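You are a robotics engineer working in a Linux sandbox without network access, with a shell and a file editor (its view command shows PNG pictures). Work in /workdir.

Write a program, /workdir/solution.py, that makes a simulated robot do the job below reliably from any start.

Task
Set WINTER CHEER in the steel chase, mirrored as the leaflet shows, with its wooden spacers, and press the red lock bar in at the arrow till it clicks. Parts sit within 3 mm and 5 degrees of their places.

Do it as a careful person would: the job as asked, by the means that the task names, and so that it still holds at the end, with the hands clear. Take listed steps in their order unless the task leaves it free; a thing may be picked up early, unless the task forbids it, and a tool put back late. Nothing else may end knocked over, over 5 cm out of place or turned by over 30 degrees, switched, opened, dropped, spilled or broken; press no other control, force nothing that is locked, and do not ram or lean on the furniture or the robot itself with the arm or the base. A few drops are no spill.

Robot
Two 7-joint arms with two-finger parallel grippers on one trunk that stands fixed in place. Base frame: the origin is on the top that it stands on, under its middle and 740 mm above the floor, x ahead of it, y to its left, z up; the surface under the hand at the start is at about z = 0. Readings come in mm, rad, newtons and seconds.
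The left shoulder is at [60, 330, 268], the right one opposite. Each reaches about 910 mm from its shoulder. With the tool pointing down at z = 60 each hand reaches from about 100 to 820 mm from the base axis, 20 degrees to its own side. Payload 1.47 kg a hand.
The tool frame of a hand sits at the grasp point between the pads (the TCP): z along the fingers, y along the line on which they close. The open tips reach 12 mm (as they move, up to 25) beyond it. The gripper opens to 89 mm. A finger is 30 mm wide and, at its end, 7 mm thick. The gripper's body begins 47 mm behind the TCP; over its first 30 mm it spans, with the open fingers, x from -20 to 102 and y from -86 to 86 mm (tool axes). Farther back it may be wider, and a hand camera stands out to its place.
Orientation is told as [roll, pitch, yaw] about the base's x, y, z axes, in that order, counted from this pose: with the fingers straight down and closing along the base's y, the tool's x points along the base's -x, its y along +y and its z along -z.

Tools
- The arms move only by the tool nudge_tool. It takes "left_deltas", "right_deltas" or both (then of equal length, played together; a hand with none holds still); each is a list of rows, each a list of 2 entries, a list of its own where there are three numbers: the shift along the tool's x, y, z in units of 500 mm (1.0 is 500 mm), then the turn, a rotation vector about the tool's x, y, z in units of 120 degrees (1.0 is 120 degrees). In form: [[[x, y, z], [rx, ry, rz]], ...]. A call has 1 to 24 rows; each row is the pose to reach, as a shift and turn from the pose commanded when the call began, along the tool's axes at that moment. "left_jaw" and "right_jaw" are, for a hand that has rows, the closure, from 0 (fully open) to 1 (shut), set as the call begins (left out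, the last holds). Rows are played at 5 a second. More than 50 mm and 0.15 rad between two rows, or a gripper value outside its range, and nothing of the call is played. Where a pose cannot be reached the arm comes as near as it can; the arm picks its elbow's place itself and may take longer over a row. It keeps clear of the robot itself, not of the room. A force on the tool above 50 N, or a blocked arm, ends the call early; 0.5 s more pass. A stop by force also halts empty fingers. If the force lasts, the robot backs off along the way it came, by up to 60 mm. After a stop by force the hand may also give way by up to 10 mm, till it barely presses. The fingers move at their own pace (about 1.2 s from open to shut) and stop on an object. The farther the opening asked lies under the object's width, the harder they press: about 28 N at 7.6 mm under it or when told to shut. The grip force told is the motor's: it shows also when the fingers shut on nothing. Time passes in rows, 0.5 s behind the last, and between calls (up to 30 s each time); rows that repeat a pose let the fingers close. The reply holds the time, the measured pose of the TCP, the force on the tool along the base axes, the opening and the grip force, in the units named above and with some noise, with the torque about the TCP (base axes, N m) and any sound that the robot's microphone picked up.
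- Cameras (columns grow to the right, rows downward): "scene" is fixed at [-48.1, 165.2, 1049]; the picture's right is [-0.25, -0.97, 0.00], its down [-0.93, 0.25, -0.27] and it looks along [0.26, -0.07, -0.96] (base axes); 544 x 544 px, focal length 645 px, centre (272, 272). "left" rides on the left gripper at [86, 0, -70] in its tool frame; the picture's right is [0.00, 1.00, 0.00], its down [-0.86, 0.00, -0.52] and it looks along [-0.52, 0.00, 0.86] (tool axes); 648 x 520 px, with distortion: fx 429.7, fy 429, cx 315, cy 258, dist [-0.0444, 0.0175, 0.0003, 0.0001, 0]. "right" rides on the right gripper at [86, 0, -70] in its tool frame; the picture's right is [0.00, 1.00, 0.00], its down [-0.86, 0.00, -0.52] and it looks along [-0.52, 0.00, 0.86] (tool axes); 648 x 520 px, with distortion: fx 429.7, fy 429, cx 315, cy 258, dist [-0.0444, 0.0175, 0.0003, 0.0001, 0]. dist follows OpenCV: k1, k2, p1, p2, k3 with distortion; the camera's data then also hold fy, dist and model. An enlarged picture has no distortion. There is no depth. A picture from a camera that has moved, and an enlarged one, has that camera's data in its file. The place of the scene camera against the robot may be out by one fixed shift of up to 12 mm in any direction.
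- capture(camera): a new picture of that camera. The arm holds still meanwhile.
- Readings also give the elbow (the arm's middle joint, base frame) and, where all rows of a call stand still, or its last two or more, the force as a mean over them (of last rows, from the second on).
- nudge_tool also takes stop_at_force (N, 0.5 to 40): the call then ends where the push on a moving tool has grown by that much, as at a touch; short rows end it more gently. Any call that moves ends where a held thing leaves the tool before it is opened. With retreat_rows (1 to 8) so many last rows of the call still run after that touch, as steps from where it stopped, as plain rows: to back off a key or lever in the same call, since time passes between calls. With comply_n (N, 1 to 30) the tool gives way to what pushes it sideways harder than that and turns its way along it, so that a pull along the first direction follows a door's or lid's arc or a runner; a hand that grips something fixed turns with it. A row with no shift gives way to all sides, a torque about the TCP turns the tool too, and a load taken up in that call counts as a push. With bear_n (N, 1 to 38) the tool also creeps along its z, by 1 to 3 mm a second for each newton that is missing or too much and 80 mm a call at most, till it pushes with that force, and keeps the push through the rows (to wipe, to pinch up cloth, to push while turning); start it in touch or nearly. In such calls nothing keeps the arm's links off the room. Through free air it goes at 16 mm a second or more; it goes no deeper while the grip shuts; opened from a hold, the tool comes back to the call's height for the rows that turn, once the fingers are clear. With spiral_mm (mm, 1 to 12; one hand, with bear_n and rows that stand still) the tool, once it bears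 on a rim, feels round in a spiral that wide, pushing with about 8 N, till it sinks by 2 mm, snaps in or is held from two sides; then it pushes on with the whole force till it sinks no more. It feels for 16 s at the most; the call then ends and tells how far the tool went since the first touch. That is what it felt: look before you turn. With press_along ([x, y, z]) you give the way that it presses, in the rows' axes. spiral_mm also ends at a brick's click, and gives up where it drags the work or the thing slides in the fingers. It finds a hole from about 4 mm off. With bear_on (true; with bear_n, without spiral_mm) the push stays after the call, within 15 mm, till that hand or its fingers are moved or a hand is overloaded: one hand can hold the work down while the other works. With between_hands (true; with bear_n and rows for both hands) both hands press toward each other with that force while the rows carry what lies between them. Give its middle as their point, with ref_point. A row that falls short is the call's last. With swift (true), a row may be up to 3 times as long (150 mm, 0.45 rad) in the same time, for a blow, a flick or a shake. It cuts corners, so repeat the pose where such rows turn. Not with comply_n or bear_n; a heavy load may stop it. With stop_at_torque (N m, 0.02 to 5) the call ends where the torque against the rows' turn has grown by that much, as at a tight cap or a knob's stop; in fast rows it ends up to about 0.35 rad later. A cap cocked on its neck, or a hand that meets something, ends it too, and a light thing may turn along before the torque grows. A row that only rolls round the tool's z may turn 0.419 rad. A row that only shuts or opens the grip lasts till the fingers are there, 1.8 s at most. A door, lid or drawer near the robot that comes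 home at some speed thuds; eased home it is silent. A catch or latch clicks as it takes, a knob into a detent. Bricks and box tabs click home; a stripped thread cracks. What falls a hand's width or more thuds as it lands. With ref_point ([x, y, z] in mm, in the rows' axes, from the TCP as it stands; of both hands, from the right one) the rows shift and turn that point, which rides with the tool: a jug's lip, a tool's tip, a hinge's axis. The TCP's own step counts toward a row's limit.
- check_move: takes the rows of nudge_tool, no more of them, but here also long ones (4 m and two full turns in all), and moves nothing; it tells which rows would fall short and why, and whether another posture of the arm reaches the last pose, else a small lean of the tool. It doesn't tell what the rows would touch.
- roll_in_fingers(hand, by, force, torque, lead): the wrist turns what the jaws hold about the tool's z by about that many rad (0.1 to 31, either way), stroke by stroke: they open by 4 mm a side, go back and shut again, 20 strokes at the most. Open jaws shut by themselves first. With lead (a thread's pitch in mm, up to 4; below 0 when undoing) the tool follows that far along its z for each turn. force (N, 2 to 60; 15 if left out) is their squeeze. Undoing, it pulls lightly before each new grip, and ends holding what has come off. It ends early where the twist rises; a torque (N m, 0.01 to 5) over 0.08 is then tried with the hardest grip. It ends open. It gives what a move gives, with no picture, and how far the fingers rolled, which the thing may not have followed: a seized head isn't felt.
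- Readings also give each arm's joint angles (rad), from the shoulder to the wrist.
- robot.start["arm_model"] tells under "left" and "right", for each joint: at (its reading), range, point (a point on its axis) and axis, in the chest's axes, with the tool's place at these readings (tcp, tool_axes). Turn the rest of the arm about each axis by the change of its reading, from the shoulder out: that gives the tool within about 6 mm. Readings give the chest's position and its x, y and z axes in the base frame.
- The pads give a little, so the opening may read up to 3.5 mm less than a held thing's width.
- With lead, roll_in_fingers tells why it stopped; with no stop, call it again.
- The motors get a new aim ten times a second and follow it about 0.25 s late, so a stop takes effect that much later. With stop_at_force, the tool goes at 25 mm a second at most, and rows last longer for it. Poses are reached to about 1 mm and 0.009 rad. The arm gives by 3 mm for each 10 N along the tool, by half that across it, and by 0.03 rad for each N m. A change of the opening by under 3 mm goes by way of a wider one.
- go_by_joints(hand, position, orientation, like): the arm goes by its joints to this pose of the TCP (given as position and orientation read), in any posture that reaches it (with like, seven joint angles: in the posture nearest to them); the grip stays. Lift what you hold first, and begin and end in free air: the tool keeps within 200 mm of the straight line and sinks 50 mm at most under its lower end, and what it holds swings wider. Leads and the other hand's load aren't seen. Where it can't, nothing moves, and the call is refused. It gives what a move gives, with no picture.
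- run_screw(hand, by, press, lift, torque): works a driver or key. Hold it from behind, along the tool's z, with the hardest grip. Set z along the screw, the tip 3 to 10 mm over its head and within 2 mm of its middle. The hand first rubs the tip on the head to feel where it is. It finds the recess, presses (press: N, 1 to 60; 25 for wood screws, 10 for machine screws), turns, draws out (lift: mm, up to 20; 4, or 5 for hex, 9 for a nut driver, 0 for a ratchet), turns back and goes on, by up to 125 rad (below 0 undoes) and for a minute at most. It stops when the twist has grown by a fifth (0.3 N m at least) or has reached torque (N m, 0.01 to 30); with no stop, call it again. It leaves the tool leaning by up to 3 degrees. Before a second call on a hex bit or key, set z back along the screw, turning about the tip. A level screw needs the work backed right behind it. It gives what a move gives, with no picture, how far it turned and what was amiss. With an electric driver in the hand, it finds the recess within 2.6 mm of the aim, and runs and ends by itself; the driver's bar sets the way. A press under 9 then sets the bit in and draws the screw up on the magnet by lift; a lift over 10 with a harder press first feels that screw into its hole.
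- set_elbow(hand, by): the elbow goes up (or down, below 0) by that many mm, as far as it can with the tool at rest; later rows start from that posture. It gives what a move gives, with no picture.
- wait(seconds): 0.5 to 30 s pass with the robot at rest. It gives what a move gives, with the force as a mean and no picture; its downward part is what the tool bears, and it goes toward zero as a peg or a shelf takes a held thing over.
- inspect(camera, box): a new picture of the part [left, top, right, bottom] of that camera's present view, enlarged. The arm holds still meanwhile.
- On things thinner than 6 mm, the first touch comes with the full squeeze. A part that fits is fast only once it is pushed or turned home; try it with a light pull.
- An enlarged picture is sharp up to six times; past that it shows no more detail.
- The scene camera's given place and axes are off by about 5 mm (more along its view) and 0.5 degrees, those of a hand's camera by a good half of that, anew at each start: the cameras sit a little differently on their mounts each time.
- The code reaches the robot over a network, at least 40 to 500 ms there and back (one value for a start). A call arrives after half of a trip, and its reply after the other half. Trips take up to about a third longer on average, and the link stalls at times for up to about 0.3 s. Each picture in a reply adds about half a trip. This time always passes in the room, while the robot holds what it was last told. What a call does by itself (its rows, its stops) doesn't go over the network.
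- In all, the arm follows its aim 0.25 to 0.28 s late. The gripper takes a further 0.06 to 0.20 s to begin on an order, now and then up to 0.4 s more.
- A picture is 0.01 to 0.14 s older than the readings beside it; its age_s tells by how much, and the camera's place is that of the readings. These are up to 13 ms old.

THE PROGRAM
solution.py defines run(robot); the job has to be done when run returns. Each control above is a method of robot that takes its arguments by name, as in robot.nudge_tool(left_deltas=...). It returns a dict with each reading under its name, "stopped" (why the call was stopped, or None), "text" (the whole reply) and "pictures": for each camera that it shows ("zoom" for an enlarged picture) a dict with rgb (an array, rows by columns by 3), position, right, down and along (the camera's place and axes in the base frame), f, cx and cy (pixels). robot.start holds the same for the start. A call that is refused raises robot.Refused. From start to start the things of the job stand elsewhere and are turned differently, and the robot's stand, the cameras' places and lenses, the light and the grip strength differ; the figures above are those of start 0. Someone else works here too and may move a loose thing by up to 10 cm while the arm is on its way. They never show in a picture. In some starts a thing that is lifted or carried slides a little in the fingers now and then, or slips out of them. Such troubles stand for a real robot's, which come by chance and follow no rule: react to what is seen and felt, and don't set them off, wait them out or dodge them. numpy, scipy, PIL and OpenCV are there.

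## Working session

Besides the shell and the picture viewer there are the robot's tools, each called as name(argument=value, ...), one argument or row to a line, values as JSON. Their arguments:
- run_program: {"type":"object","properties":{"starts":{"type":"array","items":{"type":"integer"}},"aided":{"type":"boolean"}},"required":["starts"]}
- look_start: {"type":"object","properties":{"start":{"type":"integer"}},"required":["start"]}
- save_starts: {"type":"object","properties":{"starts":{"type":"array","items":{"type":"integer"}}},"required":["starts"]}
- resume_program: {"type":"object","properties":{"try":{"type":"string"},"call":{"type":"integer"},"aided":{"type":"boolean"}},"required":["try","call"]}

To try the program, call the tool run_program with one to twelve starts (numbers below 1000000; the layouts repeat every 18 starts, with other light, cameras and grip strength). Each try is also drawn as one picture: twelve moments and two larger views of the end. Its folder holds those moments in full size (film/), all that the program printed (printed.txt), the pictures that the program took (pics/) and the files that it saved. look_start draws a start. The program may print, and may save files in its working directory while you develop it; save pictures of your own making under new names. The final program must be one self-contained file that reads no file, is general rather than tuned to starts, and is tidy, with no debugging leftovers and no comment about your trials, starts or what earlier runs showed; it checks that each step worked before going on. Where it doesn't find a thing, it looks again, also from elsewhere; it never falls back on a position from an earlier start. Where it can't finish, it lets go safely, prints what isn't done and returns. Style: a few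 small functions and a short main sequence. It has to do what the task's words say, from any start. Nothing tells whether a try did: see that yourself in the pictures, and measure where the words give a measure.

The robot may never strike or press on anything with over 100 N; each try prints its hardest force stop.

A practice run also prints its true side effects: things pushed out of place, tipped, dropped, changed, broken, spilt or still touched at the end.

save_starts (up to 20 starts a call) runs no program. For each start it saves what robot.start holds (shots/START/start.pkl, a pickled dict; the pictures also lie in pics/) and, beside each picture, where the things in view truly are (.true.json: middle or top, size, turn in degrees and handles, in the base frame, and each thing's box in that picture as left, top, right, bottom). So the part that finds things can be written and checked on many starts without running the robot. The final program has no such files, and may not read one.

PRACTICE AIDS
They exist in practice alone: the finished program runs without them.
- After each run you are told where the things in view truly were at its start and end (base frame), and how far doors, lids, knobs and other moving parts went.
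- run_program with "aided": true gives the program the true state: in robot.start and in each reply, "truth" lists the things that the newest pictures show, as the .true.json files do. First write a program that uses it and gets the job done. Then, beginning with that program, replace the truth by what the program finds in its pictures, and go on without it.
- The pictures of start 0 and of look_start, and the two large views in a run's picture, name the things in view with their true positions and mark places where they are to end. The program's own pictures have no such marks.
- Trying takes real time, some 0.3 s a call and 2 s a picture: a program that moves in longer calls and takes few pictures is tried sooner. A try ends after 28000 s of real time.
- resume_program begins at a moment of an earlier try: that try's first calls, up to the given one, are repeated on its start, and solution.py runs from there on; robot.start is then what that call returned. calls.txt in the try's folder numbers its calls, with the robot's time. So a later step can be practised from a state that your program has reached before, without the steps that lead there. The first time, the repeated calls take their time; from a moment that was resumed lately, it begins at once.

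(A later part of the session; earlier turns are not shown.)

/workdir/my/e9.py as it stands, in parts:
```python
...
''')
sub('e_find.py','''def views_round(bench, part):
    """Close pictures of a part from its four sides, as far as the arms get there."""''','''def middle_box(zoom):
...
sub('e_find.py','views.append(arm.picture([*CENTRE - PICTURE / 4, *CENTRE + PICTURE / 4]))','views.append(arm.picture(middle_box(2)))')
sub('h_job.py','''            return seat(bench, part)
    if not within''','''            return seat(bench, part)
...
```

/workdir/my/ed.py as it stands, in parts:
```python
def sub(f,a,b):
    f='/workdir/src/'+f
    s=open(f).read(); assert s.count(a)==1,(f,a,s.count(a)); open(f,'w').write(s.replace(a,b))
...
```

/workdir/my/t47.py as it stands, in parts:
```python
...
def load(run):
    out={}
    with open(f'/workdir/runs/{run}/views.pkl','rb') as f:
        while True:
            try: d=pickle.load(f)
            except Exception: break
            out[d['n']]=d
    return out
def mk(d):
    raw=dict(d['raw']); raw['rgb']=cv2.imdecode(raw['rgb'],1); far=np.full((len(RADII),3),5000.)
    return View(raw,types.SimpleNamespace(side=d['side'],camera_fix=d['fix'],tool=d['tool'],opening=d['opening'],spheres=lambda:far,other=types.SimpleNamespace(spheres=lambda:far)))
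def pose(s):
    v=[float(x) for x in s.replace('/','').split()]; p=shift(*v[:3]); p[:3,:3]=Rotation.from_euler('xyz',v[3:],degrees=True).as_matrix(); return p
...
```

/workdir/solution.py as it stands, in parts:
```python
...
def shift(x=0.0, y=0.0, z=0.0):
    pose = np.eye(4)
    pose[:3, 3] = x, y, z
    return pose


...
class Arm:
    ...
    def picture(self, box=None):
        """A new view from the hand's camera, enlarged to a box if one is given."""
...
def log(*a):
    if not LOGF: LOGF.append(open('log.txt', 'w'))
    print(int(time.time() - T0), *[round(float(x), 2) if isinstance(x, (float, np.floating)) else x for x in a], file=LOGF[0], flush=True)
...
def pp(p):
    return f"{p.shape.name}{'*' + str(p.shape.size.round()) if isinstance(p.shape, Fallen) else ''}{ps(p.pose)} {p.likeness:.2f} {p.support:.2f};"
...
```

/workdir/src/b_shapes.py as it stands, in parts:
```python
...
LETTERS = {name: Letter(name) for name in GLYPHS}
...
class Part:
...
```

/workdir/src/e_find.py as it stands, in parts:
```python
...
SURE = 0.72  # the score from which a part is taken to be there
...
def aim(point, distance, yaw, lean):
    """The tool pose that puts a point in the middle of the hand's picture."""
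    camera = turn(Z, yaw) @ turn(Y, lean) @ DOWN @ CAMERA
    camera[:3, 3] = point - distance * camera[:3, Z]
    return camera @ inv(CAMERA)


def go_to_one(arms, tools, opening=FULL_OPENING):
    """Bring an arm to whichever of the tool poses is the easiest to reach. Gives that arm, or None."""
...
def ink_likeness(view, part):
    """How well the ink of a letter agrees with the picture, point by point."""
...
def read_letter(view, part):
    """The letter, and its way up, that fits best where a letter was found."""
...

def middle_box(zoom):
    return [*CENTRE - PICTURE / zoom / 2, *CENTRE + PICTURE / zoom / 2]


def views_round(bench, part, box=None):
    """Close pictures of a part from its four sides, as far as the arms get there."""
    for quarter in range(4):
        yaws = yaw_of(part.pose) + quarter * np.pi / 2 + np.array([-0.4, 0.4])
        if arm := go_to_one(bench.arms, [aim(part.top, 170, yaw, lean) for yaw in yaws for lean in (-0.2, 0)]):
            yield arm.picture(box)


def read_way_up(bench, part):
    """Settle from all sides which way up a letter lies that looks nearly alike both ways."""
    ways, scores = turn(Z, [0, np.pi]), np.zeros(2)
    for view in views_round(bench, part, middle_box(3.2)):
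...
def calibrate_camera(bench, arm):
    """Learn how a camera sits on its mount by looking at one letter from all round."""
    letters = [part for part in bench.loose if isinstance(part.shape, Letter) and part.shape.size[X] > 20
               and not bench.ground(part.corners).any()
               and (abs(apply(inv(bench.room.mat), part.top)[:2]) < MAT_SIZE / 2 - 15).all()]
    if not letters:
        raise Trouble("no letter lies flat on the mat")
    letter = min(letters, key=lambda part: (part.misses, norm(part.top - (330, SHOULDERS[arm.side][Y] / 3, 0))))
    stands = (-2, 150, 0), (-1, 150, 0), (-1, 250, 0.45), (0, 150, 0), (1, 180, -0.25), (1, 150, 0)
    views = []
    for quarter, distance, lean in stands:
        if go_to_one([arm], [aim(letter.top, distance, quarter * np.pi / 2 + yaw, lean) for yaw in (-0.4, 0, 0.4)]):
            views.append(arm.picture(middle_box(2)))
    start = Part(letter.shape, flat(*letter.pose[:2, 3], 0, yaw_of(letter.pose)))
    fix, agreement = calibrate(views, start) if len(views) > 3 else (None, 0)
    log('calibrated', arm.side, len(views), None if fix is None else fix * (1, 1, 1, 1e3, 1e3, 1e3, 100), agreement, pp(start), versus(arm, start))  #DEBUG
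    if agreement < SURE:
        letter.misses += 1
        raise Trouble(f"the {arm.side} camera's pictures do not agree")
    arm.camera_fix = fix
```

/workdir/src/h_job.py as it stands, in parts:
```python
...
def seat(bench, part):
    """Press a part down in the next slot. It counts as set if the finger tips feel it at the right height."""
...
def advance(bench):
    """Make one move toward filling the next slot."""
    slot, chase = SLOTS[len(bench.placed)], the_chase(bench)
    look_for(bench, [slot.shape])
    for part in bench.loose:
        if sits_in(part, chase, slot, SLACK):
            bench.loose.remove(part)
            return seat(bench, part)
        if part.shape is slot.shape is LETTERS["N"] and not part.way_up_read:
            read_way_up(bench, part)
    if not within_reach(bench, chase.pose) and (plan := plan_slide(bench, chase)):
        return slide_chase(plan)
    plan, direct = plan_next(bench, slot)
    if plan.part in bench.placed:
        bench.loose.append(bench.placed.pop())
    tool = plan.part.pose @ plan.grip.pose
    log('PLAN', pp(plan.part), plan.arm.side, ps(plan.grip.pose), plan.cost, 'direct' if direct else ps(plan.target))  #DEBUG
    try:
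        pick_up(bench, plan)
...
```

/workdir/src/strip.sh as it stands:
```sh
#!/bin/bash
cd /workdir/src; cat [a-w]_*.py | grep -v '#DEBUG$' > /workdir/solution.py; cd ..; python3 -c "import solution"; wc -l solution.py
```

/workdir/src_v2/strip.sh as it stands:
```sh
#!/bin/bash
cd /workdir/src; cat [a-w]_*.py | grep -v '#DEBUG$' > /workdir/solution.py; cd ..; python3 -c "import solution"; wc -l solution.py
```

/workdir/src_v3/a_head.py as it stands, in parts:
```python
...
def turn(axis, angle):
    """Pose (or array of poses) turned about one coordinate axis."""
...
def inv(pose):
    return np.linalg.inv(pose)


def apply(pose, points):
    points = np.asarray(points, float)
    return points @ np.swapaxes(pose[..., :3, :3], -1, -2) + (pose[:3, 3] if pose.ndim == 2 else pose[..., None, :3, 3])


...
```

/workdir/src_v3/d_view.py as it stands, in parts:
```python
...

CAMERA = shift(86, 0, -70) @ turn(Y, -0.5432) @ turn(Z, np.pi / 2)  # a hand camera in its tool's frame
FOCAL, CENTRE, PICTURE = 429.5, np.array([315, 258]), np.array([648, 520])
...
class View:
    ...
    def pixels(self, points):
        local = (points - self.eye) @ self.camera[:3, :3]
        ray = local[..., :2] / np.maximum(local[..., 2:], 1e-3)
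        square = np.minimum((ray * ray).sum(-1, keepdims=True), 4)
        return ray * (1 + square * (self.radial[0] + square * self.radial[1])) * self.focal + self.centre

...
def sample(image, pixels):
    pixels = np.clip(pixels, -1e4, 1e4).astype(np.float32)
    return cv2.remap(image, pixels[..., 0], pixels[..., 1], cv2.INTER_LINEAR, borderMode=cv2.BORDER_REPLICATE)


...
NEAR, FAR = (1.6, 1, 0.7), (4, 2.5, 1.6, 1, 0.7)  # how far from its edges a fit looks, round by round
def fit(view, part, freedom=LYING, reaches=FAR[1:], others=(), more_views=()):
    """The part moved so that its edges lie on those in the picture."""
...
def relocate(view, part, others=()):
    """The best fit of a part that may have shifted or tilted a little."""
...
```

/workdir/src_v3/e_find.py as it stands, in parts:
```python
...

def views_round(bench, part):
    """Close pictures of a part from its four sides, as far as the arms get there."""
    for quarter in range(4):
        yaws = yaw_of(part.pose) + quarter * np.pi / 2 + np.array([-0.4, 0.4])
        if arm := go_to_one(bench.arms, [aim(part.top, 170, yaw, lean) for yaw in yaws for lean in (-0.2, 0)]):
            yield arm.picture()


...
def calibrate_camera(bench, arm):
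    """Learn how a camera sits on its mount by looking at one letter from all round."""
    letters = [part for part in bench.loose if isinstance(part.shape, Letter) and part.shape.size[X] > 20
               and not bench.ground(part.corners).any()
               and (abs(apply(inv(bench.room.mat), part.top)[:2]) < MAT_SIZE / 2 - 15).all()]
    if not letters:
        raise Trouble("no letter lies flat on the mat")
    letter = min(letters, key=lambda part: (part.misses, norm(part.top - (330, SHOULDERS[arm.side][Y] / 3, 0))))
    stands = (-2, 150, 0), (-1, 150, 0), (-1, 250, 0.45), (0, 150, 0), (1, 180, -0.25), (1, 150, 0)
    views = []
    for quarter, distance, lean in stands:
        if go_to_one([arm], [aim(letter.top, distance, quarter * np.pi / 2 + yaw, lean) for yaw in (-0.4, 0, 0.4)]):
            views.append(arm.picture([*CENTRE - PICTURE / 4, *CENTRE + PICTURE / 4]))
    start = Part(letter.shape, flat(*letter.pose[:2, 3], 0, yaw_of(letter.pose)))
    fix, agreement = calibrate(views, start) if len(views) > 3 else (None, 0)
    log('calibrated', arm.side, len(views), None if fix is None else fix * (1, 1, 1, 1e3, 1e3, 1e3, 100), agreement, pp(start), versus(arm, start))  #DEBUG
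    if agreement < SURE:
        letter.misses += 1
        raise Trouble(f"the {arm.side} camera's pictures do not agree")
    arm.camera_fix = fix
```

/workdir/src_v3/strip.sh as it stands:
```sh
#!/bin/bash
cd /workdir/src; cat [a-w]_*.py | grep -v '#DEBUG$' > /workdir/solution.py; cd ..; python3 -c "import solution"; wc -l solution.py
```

run_program(
  starts=[165,171,179,180,182,166,167,168],
  aided=true,
)

```text
start 165: the program ran to its end; ended at 65 s after 27 calls; force stops 0; side effects: none; picture: runs/040_start165/film.png
truly, at the start (base frame, mm): steel chase middle [262.0, 40.0, 8.0], turned -90.0 degrees; letter w block middle [525.0, -276.0, 10.0], turned 71.0 degrees; letter i block middle [201.0, -108.0, 12.0], turned 107.0 degrees; letter n block middle [324.0, -310.0, 11.0], turned -16.0 degrees; letter t block middle [109.0, -36.0, 10.0], turned -172.0 degrees; letter e block middle [340.0, 206.0, 12.0], turned -171.0 degrees; letter r block middle [182.0, -235.0, 12.0], turned -85.0 degrees; spacing block middle [198.0, 197.0, 9.0], turned 60.0 degrees; letter c block middle [278.0, -240.0, 12.0], turned 4.0 degrees; letter h block middle [417.0, 123.0, 12.0], turned 29.0 degrees; letter e block middle [481.0, 309.0, 10.0], turned -109.0 degrees; letter e block middle [385.0, -258.0, 12.0], turned 155.0 degrees; letter r block middle [66.0, 119.0, 10.0], turned -76.0 degrees; spacing block middle [414.0, 51.0, 9.0], turned 144.0 degrees; spacing bar middle [365.0, 43.0, 8.0], turned -88.0 degrees; lock bar middle [348.0, 353.0, 10.0], turned 97.0 degrees
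truly, at the end (base frame, mm): steel chase middle [262.0, 40.0, 8.0], turned -90.0 degrees; letter w block middle [525.0, -276.0, 10.0], turned 71.0 degrees; letter i block middle [201.0, -108.0, 12.0], turned 107.0 degrees; letter n block middle [324.0, -310.0, 11.0], turned -16.0 degrees; letter t block middle [109.0, -36.0, 10.0], turned -172.0 degrees; letter e block middle [340.0, 206.0, 12.0], turned -171.0 degrees; letter r block middle [182.0, -235.0, 12.0], turned -85.0 degrees; spacing block middle [198.0, 197.0, 9.0], turned 60.0 degrees; letter c block middle [278.0, -240.0, 12.0], turned 4.0 degrees; letter h block middle [417.0, 123.0, 12.0], turned 29.0 degrees; letter e block middle [481.0, 309.0, 10.0], turned -109.0 degrees; letter e block middle [385.0, -258.0, 12.0], turned 155.0 degrees; letter r block middle [66.0, 119.0, 10.0], turned -76.0 degrees; spacing block middle [414.0, 51.0, 9.0], turned 144.0 degrees; spacing bar middle [365.0, 43.0, 8.0], turned -88.0 degrees; lock bar middle [348.0, 353.0, 10.0], turned 97.0 degrees

start 171: the program ran to its end; ended at 60 s after 24 calls; force stops 0; side effects: none; picture: runs/040_start171/film.png
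truly, at the start (base frame, mm): steel chase middle [321.0, -23.0, 8.0], turned -91.0 degrees; letter w block middle [429.0, -249.0, 12.0], turned 80.0 degrees; letter i block middle [488.0, 30.0, 12.0], turned 56.0 degrees; letter n block middle [194.0, -341.0, 10.0], turned -174.0 degrees; letter t block middle [168.0, -139.0, 10.0], turned 76.0 degrees; letter e block middle [323.0, 157.0, 12.0], turned -88.0 degrees; letter r block middle [264.0, -370.0, 10.0], turned 99.0 degrees; spacing block middle [179.0, 164.0, 7.0], turned 105.0 degrees; letter c block middle [527.0, -288.0, 10.0], turned 45.0 degrees; letter h block middle [434.0, 128.0, 12.0], turned -68.0 degrees; letter e block middle [533.0, 256.0, 10.0], turned -37.0 degrees; letter e block middle [310.0, -288.0, 12.0], turned -97.0 degrees; letter r block middle [405.0, 218.0, 12.0], turned -99.0 degrees; spacing block middle [251.0, -172.0, 9.0], turned 94.0 degrees; spacing bar middle [426.0, 4.0, 8.0], turned -94.0 degrees; lock bar middle [392.0, 304.0, 10.0], turned -100.0 degrees
truly, at the end (base frame, mm): steel chase middle [321.0, -23.0, 8.0], turned -91.0 degrees; letter w block middle [429.0, -249.0, 12.0], turned 80.0 degrees; letter i block middle [488.0, 30.0, 12.0], turned 56.0 degrees; letter n block middle [194.0, -341.0, 10.0], turned -174.0 degrees; letter t block middle [168.0, -139.0, 10.0], turned 76.0 degrees; letter e block middle [323.0, 157.0, 12.0], turned -88.0 degrees; letter r block middle [264.0, -370.0, 10.0], turned 99.0 degrees; spacing block middle [179.0, 164.0, 7.0], turned 105.0 degrees; letter c block middle [527.0, -288.0, 10.0], turned 45.0 degrees; letter h block middle [434.0, 128.0, 12.0], turned -68.0 degrees; letter e block middle [533.0, 256.0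, 10.0], turned -37.0 degrees; letter e block middle [310.0, -288.0, 12.0], turned -97.0 degrees; letter r block middle [405.0, 218.0, 12.0], turned -99.0 degrees; spacing block middle [251.0, -172.0, 9.0], turned 94.0 degrees; spacing bar middle [426.0, 4.0, 8.0], turned -94.0 degrees; lock bar middle [392.0, 304.0, 10.0], turned -100.0 degrees

start 179: the program ran to its end; ended at 64 s after 27 calls; force stops 0; side effects: none; picture: runs/040_start179/film.png
truly, at the start (base frame, mm): steel chase middle [250.0, -5.0, 8.0], turned -79.0 degrees; letter w block middle [87.0, -204.0, 10.0], turned 10.0 degrees; letter i block middle [422.0, 81.0, 12.0], turned 57.0 degrees; letter n block middle [290.0, -300.0, 11.0], turned 66.0 degrees; letter t block middle [429.0, -240.0, 12.0], turned -176.0 degrees; letter e block middle [340.0, 250.0, 12.0], turned 96.0 degrees; letter r block middle [372.0, -173.0, 12.0], turned 62.0 degrees; spacing block middle [405.0, 272.0, 9.0], turned -123.0 degrees; letter c block middle [148.0, 175.0, 10.0], turned 19.0 degrees; letter h block middle [273.0, 153.0, 12.0], turned 139.0 degrees; letter e block middle [115.0, 244.0, 10.0], turned -50.0 degrees; letter e block middle [88.0, -133.0, 10.0], turned -179.0 degrees; letter r block middle [62.0, 119.0, 10.0], turned -120.0 degrees; spacing block middle [304.0, -150.0, 9.0], turned 64.0 degrees; spacing bar middle [369.0, 59.0, 8.0], turned 87.0 degrees; lock bar middle [402.0, 348.0, 10.0], turned -101.0 degrees
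truly, at the end (base frame, mm): steel chase middle [250.0, -5.0, 8.0], turned -79.0 degrees; letter w block middle [87.0, -204.0, 10.0], turned 10.0 degrees; letter i block middle [422.0, 81.0, 12.0], turned 57.0 degrees; letter n block middle [290.0, -300.0, 11.0], turned 66.0 degrees; letter t block middle [429.0, -240.0, 12.0], turned -176.0 degrees; letter e block middle [340.0, 250.0, 12.0], turned 96.0 degrees; letter r block middle [372.0, -173.0, 12.0], turned 62.0 degrees; spacing block middle [405.0, 272.0, 9.0], turned -123.0 degrees; letter c block middle [148.0, 175.0, 10.0], turned 19.0 degrees; letter h block middle [273.0, 153.0, 12.0], turned 139.0 degrees; letter e block middle [115.0, 244.0, 10.0], turned -50.0 degrees; letter e block middle [88.0, -133.0, 10.0], turned -179.0 degrees; letter r block middle [62.0, 119.0, 10.0], turned -120.0 degrees; spacing block middle [304.0, -150.0, 9.0], turned 64.0 degrees; spacing bar middle [369.0, 59.0, 8.0], turned 87.0 degrees; lock bar middle [402.0, 348.0, 10.0], turned -101.0 degrees

start 180: the program ran to its end; ended at 77 s after 31 calls; force stops 0; side effects: none; picture: runs/040_start180/film.png
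truly, at the start (base frame, mm): steel chase middle [321.0, 0.0, 8.0], turned -89.0 degrees; letter w block middle [443.0, -65.0, 12.0], turned 94.0 degrees; letter i block middle [86.0, 188.0, 10.0], turned 178.0 degrees; letter n block middle [79.0, -114.0, 10.0], turned -92.0 degrees; letter t block middle [193.0, -28.0, 10.0], turned 134.0 degrees; letter e block middle [105.0, 48.0, 10.0], turned 87.0 degrees; letter r block middle [363.0, -199.0, 12.0], turned 58.0 degrees; spacing block middle [202.0, 149.0, 8.0], turned 85.0 degrees; letter c block middle [428.0, -214.0, 12.0], turned -97.0 degrees; letter h block middle [193.0, 210.0, 10.0], turned 82.0 degrees; letter e block middle [449.0, 380.0, 12.0], turned 70.0 degrees; letter e block middle [312.0, -317.0, 10.0], turned 76.0 degrees; letter r block middle [469.0, 237.0, 12.0], turned -2.0 degrees; spacing block middle [183.0, -142.0, 7.0], turned 77.0 degrees; spacing bar middle [329.0, 143.0, 8.0], turned -179.0 degrees; lock bar middle [378.0, 269.0, 10.0], turned -21.0 degrees
truly, at the end (base frame, mm): steel chase middle [321.0, 0.0, 8.0], turned -89.0 degrees; letter w block middle [443.0, -65.0, 12.0], turned 94.0 degrees; letter i block middle [86.0, 188.0, 10.0], turned 178.0 degrees; letter n block middle [79.0, -114.0, 10.0], turned -92.0 degrees; letter t block middle [193.0, -28.0, 10.0], turned 134.0 degrees; letter e block middle [105.0, 48.0, 10.0], turned 87.0 degrees; letter r block middle [363.0, -199.0, 12.0], turned 58.0 degrees; spacing block middle [202.0, 149.0, 8.0], turned 85.0 degrees; letter c block middle [428.0, -214.0, 12.0], turned -97.0 degrees; letter h block middle [193.0, 210.0, 10.0], turned 82.0 degrees; letter e block middle [449.0, 380.0, 12.0], turned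 70.0 degrees; letter e block middle [312.0, -317.0, 10.0], turned 76.0 degrees; letter r block middle [469.0, 237.0, 12.0], turned -2.0 degrees; spacing block middle [183.0, -142.0, 7.0], turned 77.0 degrees; spacing bar middle [329.0, 143.0, 8.0], turned -179.0 degrees; lock bar middle [378.0, 269.0, 10.0], turned -21.0 degrees

start 182: the program ran to its end; ended at 56 s after 23 calls; force stops 0; side effects: none; picture: runs/040_start182/film.png
truly, at the start (base frame, mm): steel chase middle [315.0, 32.0, 8.0], turned -91.0 degrees; letter w block middle [355.0, -153.0, 12.0], turned -80.0 degrees; letter i block middle [520.0, 378.0, 10.0], turned -133.0 degrees; letter n block middle [114.0, -51.0, 10.0], turned 19.0 degrees; letter t block middle [184.0, 119.0, 10.0], turned -174.0 degrees; letter e block middle [193.0, 227.0, 10.0], turned 166.0 degrees; letter r block middle [277.0, -337.0, 10.0], turned -180.0 degrees; spacing block middle [415.0, 225.0, 9.0], turned -36.0 degrees; letter c block middle [200.0, -166.0, 11.0], turned 92.0 degrees; letter h block middle [465.0, -59.0, 12.0], turned -87.0 degrees; letter e block middle [465.0, 295.0, 12.0], turned -131.0 degrees; letter e block middle [467.0, 97.0, 12.0], turned 131.0 degrees; letter r block middle [350.0, 178.0, 12.0], turned 33.0 degrees; spacing block middle [251.0, -284.0, 9.0], turned -80.0 degrees; spacing bar middle [414.0, 46.0, 8.0], turned -91.0 degrees; lock bar middle [374.0, 327.0, 10.0], turned 131.0 degrees
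truly, at the end (base frame, mm): steel chase middle [315.0, 32.0, 8.0], turned -91.0 degrees; letter w block middle [355.0, -153.0, 12.0], turned -80.0 degrees; letter i block middle [520.0, 378.0, 10.0], turned -133.0 degrees; letter n block middle [114.0, -51.0, 10.0], turned 19.0 degrees; letter t block middle [184.0, 119.0, 10.0], turned -174.0 degrees; letter e block middle [193.0, 227.0, 10.0], turned 166.0 degrees; spacing block middle [415.0, 225.0, 9.0], turned -36.0 degrees; letter c block middle [200.0, -166.0, 11.0], turned 92.0 degrees; letter h block middle [465.0, -59.0, 12.0], turned -87.0 degrees; letter e block middle [465.0, 295.0, 12.0], turned -131.0 degrees; letter e block middle [467.0, 97.0, 12.0], turned 131.0 degrees; letter r block middle [350.0, 178.0, 12.0], turned 33.0 degrees; spacing bar middle [414.0, 46.0, 8.0], turned -91.0 degrees; lock bar middle [374.0, 327.0, 10.0], turned 131.0 degrees; letter f block middle [428.0, -116.0, 12.0], turned -89.0 degrees; letter u block middle [272.0, 319.0, 12.0], turned -93.0 degrees

start 166: the program ran to its end; ended at 72 s after 31 calls; force stops 0; side effects: none; picture: runs/040_start166/film.png
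truly, at the start (base frame, mm): steel chase middle [312.0, -10.0, 8.0], turned -90.0 degrees; letter w block middle [175.0, -66.0, 10.0], turned 74.0 degrees; letter i block middle [442.0, -106.0, 12.0], turned 16.0 degrees; letter n block middle [82.0, -61.0, 10.0], turned -152.0 degrees; letter t block middle [125.0, -152.0, 10.0], turned 80.0 degrees; letter e block middle [152.0, 8.0, 10.0], turned 149.0 degrees; letter r block middle [318.0, -307.0, 12.0], turned 111.0 degrees; spacing block middle [478.0, 183.0, 9.0], turned -21.0 degrees; letter c block middle [341.0, -407.0, 10.0], turned 83.0 degrees; letter h block middle [213.0, 129.0, 11.0], turned 85.0 degrees; letter e block middle [132.0, 62.0, 10.0], turned 90.0 degrees; letter e block middle [359.0, -158.0, 12.0], turned 79.0 degrees; letter r block middle [491.0, -13.0, 12.0], turned 4.0 degrees; spacing block middle [560.0, -345.0, 7.0], turned -85.0 degrees; spacing bar middle [427.0, 104.0, 8.0], turned -92.0 degrees; lock bar middle [378.0, 248.0, 10.0], turned -54.0 degrees
truly, at the end (base frame, mm): steel chase middle [312.0, -10.0, 8.0], turned -90.0 degrees; letter w block middle [175.0, -66.0, 10.0], turned 74.0 degrees; letter i block middle [442.0, -106.0, 12.0], turned 16.0 degrees; letter n block middle [82.0, -61.0, 10.0], turned -152.0 degrees; letter t block middle [125.0, -152.0, 10.0], turned 80.0 degrees; letter e block middle [152.0, 8.0, 10.0], turned 149.0 degrees; letter r block middle [318.0, -307.0, 12.0], turned 111.0 degrees; spacing block middle [478.0, 183.0, 9.0], turned -21.0 degrees; letter c block middle [341.0, -407.0, 10.0], turned 83.0 degrees; letter h block middle [213.0, 129.0, 11.0], turned 85.0 degrees; letter e block middle [132.0, 62.0, 10.0], turned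 90.0 degrees; letter e block middle [359.0, -158.0, 12.0], turned 79.0 degrees; letter r block middle [491.0, -13.0, 12.0], turned 4.0 degrees; spacing block middle [560.0, -345.0, 7.0], turned -85.0 degrees; spacing bar middle [427.0, 104.0, 8.0], turned -92.0 degrees; lock bar middle [378.0, 248.0, 10.0], turned -54.0 degrees

start 167: the program ran to its end; ended at 70 s after 31 calls; force stops 0; side effects: none; picture: runs/040_start167/film.png
truly, at the start (base frame, mm): steel chase middle [259.0, -42.0, 8.0], turned -96.0 degrees; letter w block middle [441.0, -377.0, 12.0], turned 2.0 degrees; letter i block middle [386.0, 202.0, 12.0], turned 77.0 degrees; letter n block middle [432.0, -155.0, 12.0], turned 101.0 degrees; letter t block middle [136.0, -258.0, 10.0], turned 57.0 degrees; letter e block middle [66.0, -73.0, 10.0], turned -82.0 degrees; letter r block middle [277.0, -251.0, 12.0], turned -176.0 degrees; spacing block middle [495.0, 200.0, 7.0], turned 65.0 degrees; letter c block middle [128.0, -66.0, 10.0], turned -174.0 degrees; letter h block middle [433.0, 40.0, 12.0], turned 136.0 degrees; letter e block middle [301.0, 166.0, 12.0], turned 82.0 degrees; letter e block middle [299.0, -191.0, 12.0], turned 71.0 degrees; letter r block middle [136.0, 83.0, 10.0], turned -134.0 degrees; spacing block middle [366.0, -402.0, 8.0], turned -58.0 degrees; spacing bar middle [369.0, -29.0, 8.0], turned -93.0 degrees; lock bar middle [354.0, 252.0, 10.0], turned 89.0 degrees
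truly, at the end (base frame, mm): steel chase middle [259.0, -42.0, 8.0], turned -96.0 degrees; letter w block middle [441.0, -377.0, 12.0], turned 2.0 degrees; letter i block middle [386.0, 202.0, 12.0], turned 77.0 degrees; letter n block middle [432.0, -155.0, 12.0], turned 101.0 degrees; letter t block middle [136.0, -258.0, 10.0], turned 57.0 degrees; letter e block middle [66.0, -73.0, 10.0], turned -82.0 degrees; letter r block middle [277.0, -251.0, 12.0], turned -176.0 degrees; spacing block middle [495.0, 200.0, 7.0], turned 65.0 degrees; letter c block middle [128.0, -66.0, 10.0], turned -174.0 degrees; letter h block middle [433.0, 40.0, 12.0], turned 136.0 degrees; letter e block middle [301.0, 166.0, 12.0], turned 82.0 degrees; letter e block middle [299.0, -191.0, 12.0], turned 71.0 degrees; letter r block middle [136.0, 83.0, 10.0], turned -134.0 degrees; spacing block middle [366.0, -402.0, 8.0], turned -58.0 degrees; spacing bar middle [369.0, -29.0, 8.0], turned -93.0 degrees; lock bar middle [354.0, 252.0, 10.0], turned 89.0 degrees

start 168: the program ran to its end; ended at 63 s after 26 calls; force stops 0; side effects: none; picture: runs/040_start168/film.png
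truly, at the start (base frame, mm): steel chase middle [313.0, 11.0, 8.0], turned -83.0 degrees; letter w block middle [355.0, -148.0, 12.0], turned 163.0 degrees; letter i block middle [110.0, -17.0, 10.0], turned -11.0 degrees; letter n block middle [287.0, -356.0, 11.0], turned -3.0 degrees; letter t block middle [222.0, -169.0, 12.0], turned 134.0 degrees; letter e block middle [495.0, 362.0, 12.0], turned 67.0 degrees; letter r block middle [386.0, -234.0, 12.0], turned 138.0 degrees; spacing block middle [419.0, 107.0, 9.0], turned 177.0 degrees; letter c block middle [131.0, -164.0, 10.0], turned -103.0 degrees; letter h block middle [446.0, -33.0, 12.0], turned -6.0 degrees; letter e block middle [358.0, 181.0, 12.0], turned -32.0 degrees; letter e block middle [481.0, -116.0, 12.0], turned -124.0 degrees; letter r block middle [285.0, 213.0, 12.0], turned -2.0 degrees; spacing block middle [176.0, -238.0, 7.0], turned -57.0 degrees; spacing bar middle [485.0, 119.0, 8.0], turned 101.0 degrees; lock bar middle [465.0, 254.0, 10.0], turned -82.0 degrees
truly, at the end (base frame, mm): steel chase middle [313.0, 11.0, 8.0], turned -83.0 degrees; letter w block middle [355.0, -148.0, 12.0], turned 163.0 degrees; letter i block middle [110.0, -17.0, 10.0], turned -11.0 degrees; letter n block middle [287.0, -356.0, 11.0], turned -3.0 degrees; letter t block middle [222.0, -169.0, 12.0], turned 134.0 degrees; letter e block middle [495.0, 362.0, 12.0], turned 67.0 degrees; letter r block middle [386.0, -234.0, 12.0], turned 138.0 degrees; spacing block middle [419.0, 107.0, 9.0], turned 177.0 degrees; letter c block middle [131.0, -164.0, 10.0], turned -103.0 degrees; letter h block middle [446.0, -33.0, 12.0], turned -6.0 degrees; letter e block middle [358.0,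 181.0, 12.0], turned -32.0 degrees; letter e block middle [481.0, -116.0, 12.0], turned -124.0 degrees; letter r block middle [285.0, 213.0, 12.0], turned -2.0 degrees; spacing block middle [176.0, -238.0, 7.0], turned -57.0 degrees; spacing bar middle [485.0, 119.0, 8.0], turned 101.0 degrees; lock bar middle [465.0, 254.0, 10.0], turned -82.0 degrees
```

```bash
cd /workdir; src/strip.sh; cd my; cat > t53.py <<'E'
from t47 import *
from PIL import Image
def rect(v,p,z=23,res=0.1):
    xs=np.arange(-14,14.01,res); ys=np.arange(22,-22.01,-res)
    g=np.stack(np.meshgrid(xs,ys,[z]),-1)[:,:,0]
    return sample(v.rgb,v.pixels(apply(p.pose,g)))
ims=[]
for run in sorted(glob.glob('/workdir/runs/040*')):
    pose0,ns=pickle.load(open(run+'/n.pkl','rb')); V=load(run.split('/')[-1])
    for n in ns:
        v=mk(V[n]); out=[]
        for first in (0,np.pi):
            q=relocate(v,Part(LETTERS['N'],pose0@turn(Z,first)))
            a,b=[fit(v,Part(q.shape,q.pose@turn(Z,first+w)),reaches=NEAR) for w in (0,np.pi)]
            r=read_letter(v,q)
            out+=[ink_likeness(v,a)-ink_likeness(v,b),a.likeness-b.likeness,a.support-b.support,(r.pose[:3,0]@pose0[:3,0])/100]
        print(run[-3:],round(q.score,2),apply(inv(pose0),v.eye).round(),(np.array(out)*100).round(1)); ims.append(rect(v,a))
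ims=ims[::2][:12]; ims+=[ims[0]*0]*(-len(ims)%6)
Image.fromarray(np.vstack([np.hstack(ims[i:i+6]) for i in range(0,len(ims),6)])).save('a.png')
E
python3 t53.py
```

```text
1843 solution.py
165 0.96 [ -0.  -1. 221.] [1.9 0.2 4.4 1.  0.2 0.1 4.7 1. ]
165 0.96 [  1.  -0. 220.] [ 0.7  0.2  4.2  1.   0.2 -0.   2.5  1. ]
166 0.95 [  0.  -1. 220.] [1.8 1.3 5.2 1.  1.7 1.3 4.6 1. ]
166 0.95 [ -1.  -0. 220.] [2.1 0.8 4.  1.  1.  0.8 5.3 1. ]
166 0.94 [  1.  -1. 220.] [1.8 1.1 7.1 1.  2.1 1.1 7.7 1. ]
167 0.95 [ -1.   0. 220.] [-0.6  1.3  7.6  1.   1.1  1.1  5.3  1. ]
167 0.96 [ -0.  -0. 220.] [3.  1.8 8.3 1.  1.2 0.5 4.1 1. ]
167 0.96 [  0.  -1. 220.] [3.1 1.7 9.5 1.  0.5 1.1 8.3 1. ]
168 0.96 [ -0.  -1. 221.] [2.2 0.7 7.9 1.  1.7 0.2 4.8 1. ]
168 0.95 [  1.  -0. 220.] [2.2 0.7 6.2 1.  1.1 0.  6.6 1. ]
171 0.95 [  0.   0. 221.] [2.  1.1 7.6 1.  1.7 0.7 5.2 1. ]
171 0.94 [  1.  -1. 220.] [4.7 1.5 7.  1.  1.7 1.1 1.  1. ]
179 0.95 [ -0.  -1. 220.] [0.9 0.6 2.6 1.  1.5 0.2 4.3 1. ]
179 0.96 [ -1.  -1. 221.] [ 0.8  0.5  2.4  1.   1.2 -0.2  2.3  1. ]
180 0.95 [  1.  -1. 220.] [0.9 0.4 5.9 1.  0.7 0.3 5.9 1. ]
180 0.96 [ -0.   0. 221.] [1.  0.5 1.7 1.  1.1 0.2 2.9 1. ]
180 0.94 [ -0.  -1. 220.] [ 1.5  0.2  6.4  1.   1.2 -0.2  6.4  1. ]
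182 0.96 [ -1.   1. 220.] [2.4 0.9 2.8 1.  0.7 0.7 3.1 1. ]
182 0.96 [ -1.   0. 221.] [1.4 1.1 3.4 1.  0.8 1.  4.  1. ]
```

```bash
cd /workdir; cp src_v3/b_shapes.py src_v3/e_find.py src_v3/h_job.py src/; cd my; python3 - <<'E'
from ed import *
sub('e_find.py','''def views_round(bench, part):''','''def middle_box(zoom):
    return [*CENTRE - PICTURE / zoom / 2, *CENTRE + PICTURE / zoom / 2]


def read_way_up(bench, part):
    """Settle from straight above which way up a letter lies that looks nearly alike both ways."""
    if arm := go_to_one(bench.arms, [aim(part.top, 200, k * np.pi / 4, CAMERA_LEAN) for k in range(8)]):
        view = arm.picture(middle_box(3.5))
        letter = read_letter(view, relocate(view, part))
        log('WAYUP', pp(part), pp(letter))  #DEBUG
        if letter.score > SURE and letter.pose[:3, X] @ part.pose[:3, X] < 0:
            part.pose = part.pose @ turn(Z, np.pi)


def views_round(bench, part):''')
sub('e_find.py','views.append(arm.picture([*CENTRE - PICTURE / 4, *CENTRE + PICTURE / 4]))','views.append(arm.picture(middle_box(2)))')
sub('d_view.py','CAMERA = shift(86, 0, -70) @ turn(Y, -0.5432)','CAMERA_LEAN = 0.5432\nCAMERA = shift(86, 0, -70) @ turn(Y, -CAMERA_LEAN)')
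sub('h_job.py','''            return seat(bench, part)
    if not within''','''            return seat(bench, part)
        if part.shape is slot.shape is LETTERS["N"]:
            read_way_up(bench, part)
    if not within''')
E
cd ..; src/strip.sh; awk 'length>120' solution.py; grep -n -E "DEBUG|pickle| log\(" solution.py; python3 -m pyflakes solution.py 2>&1 | head
```

```text
1843 solution.py
python3.13: No module named pyflakes
```

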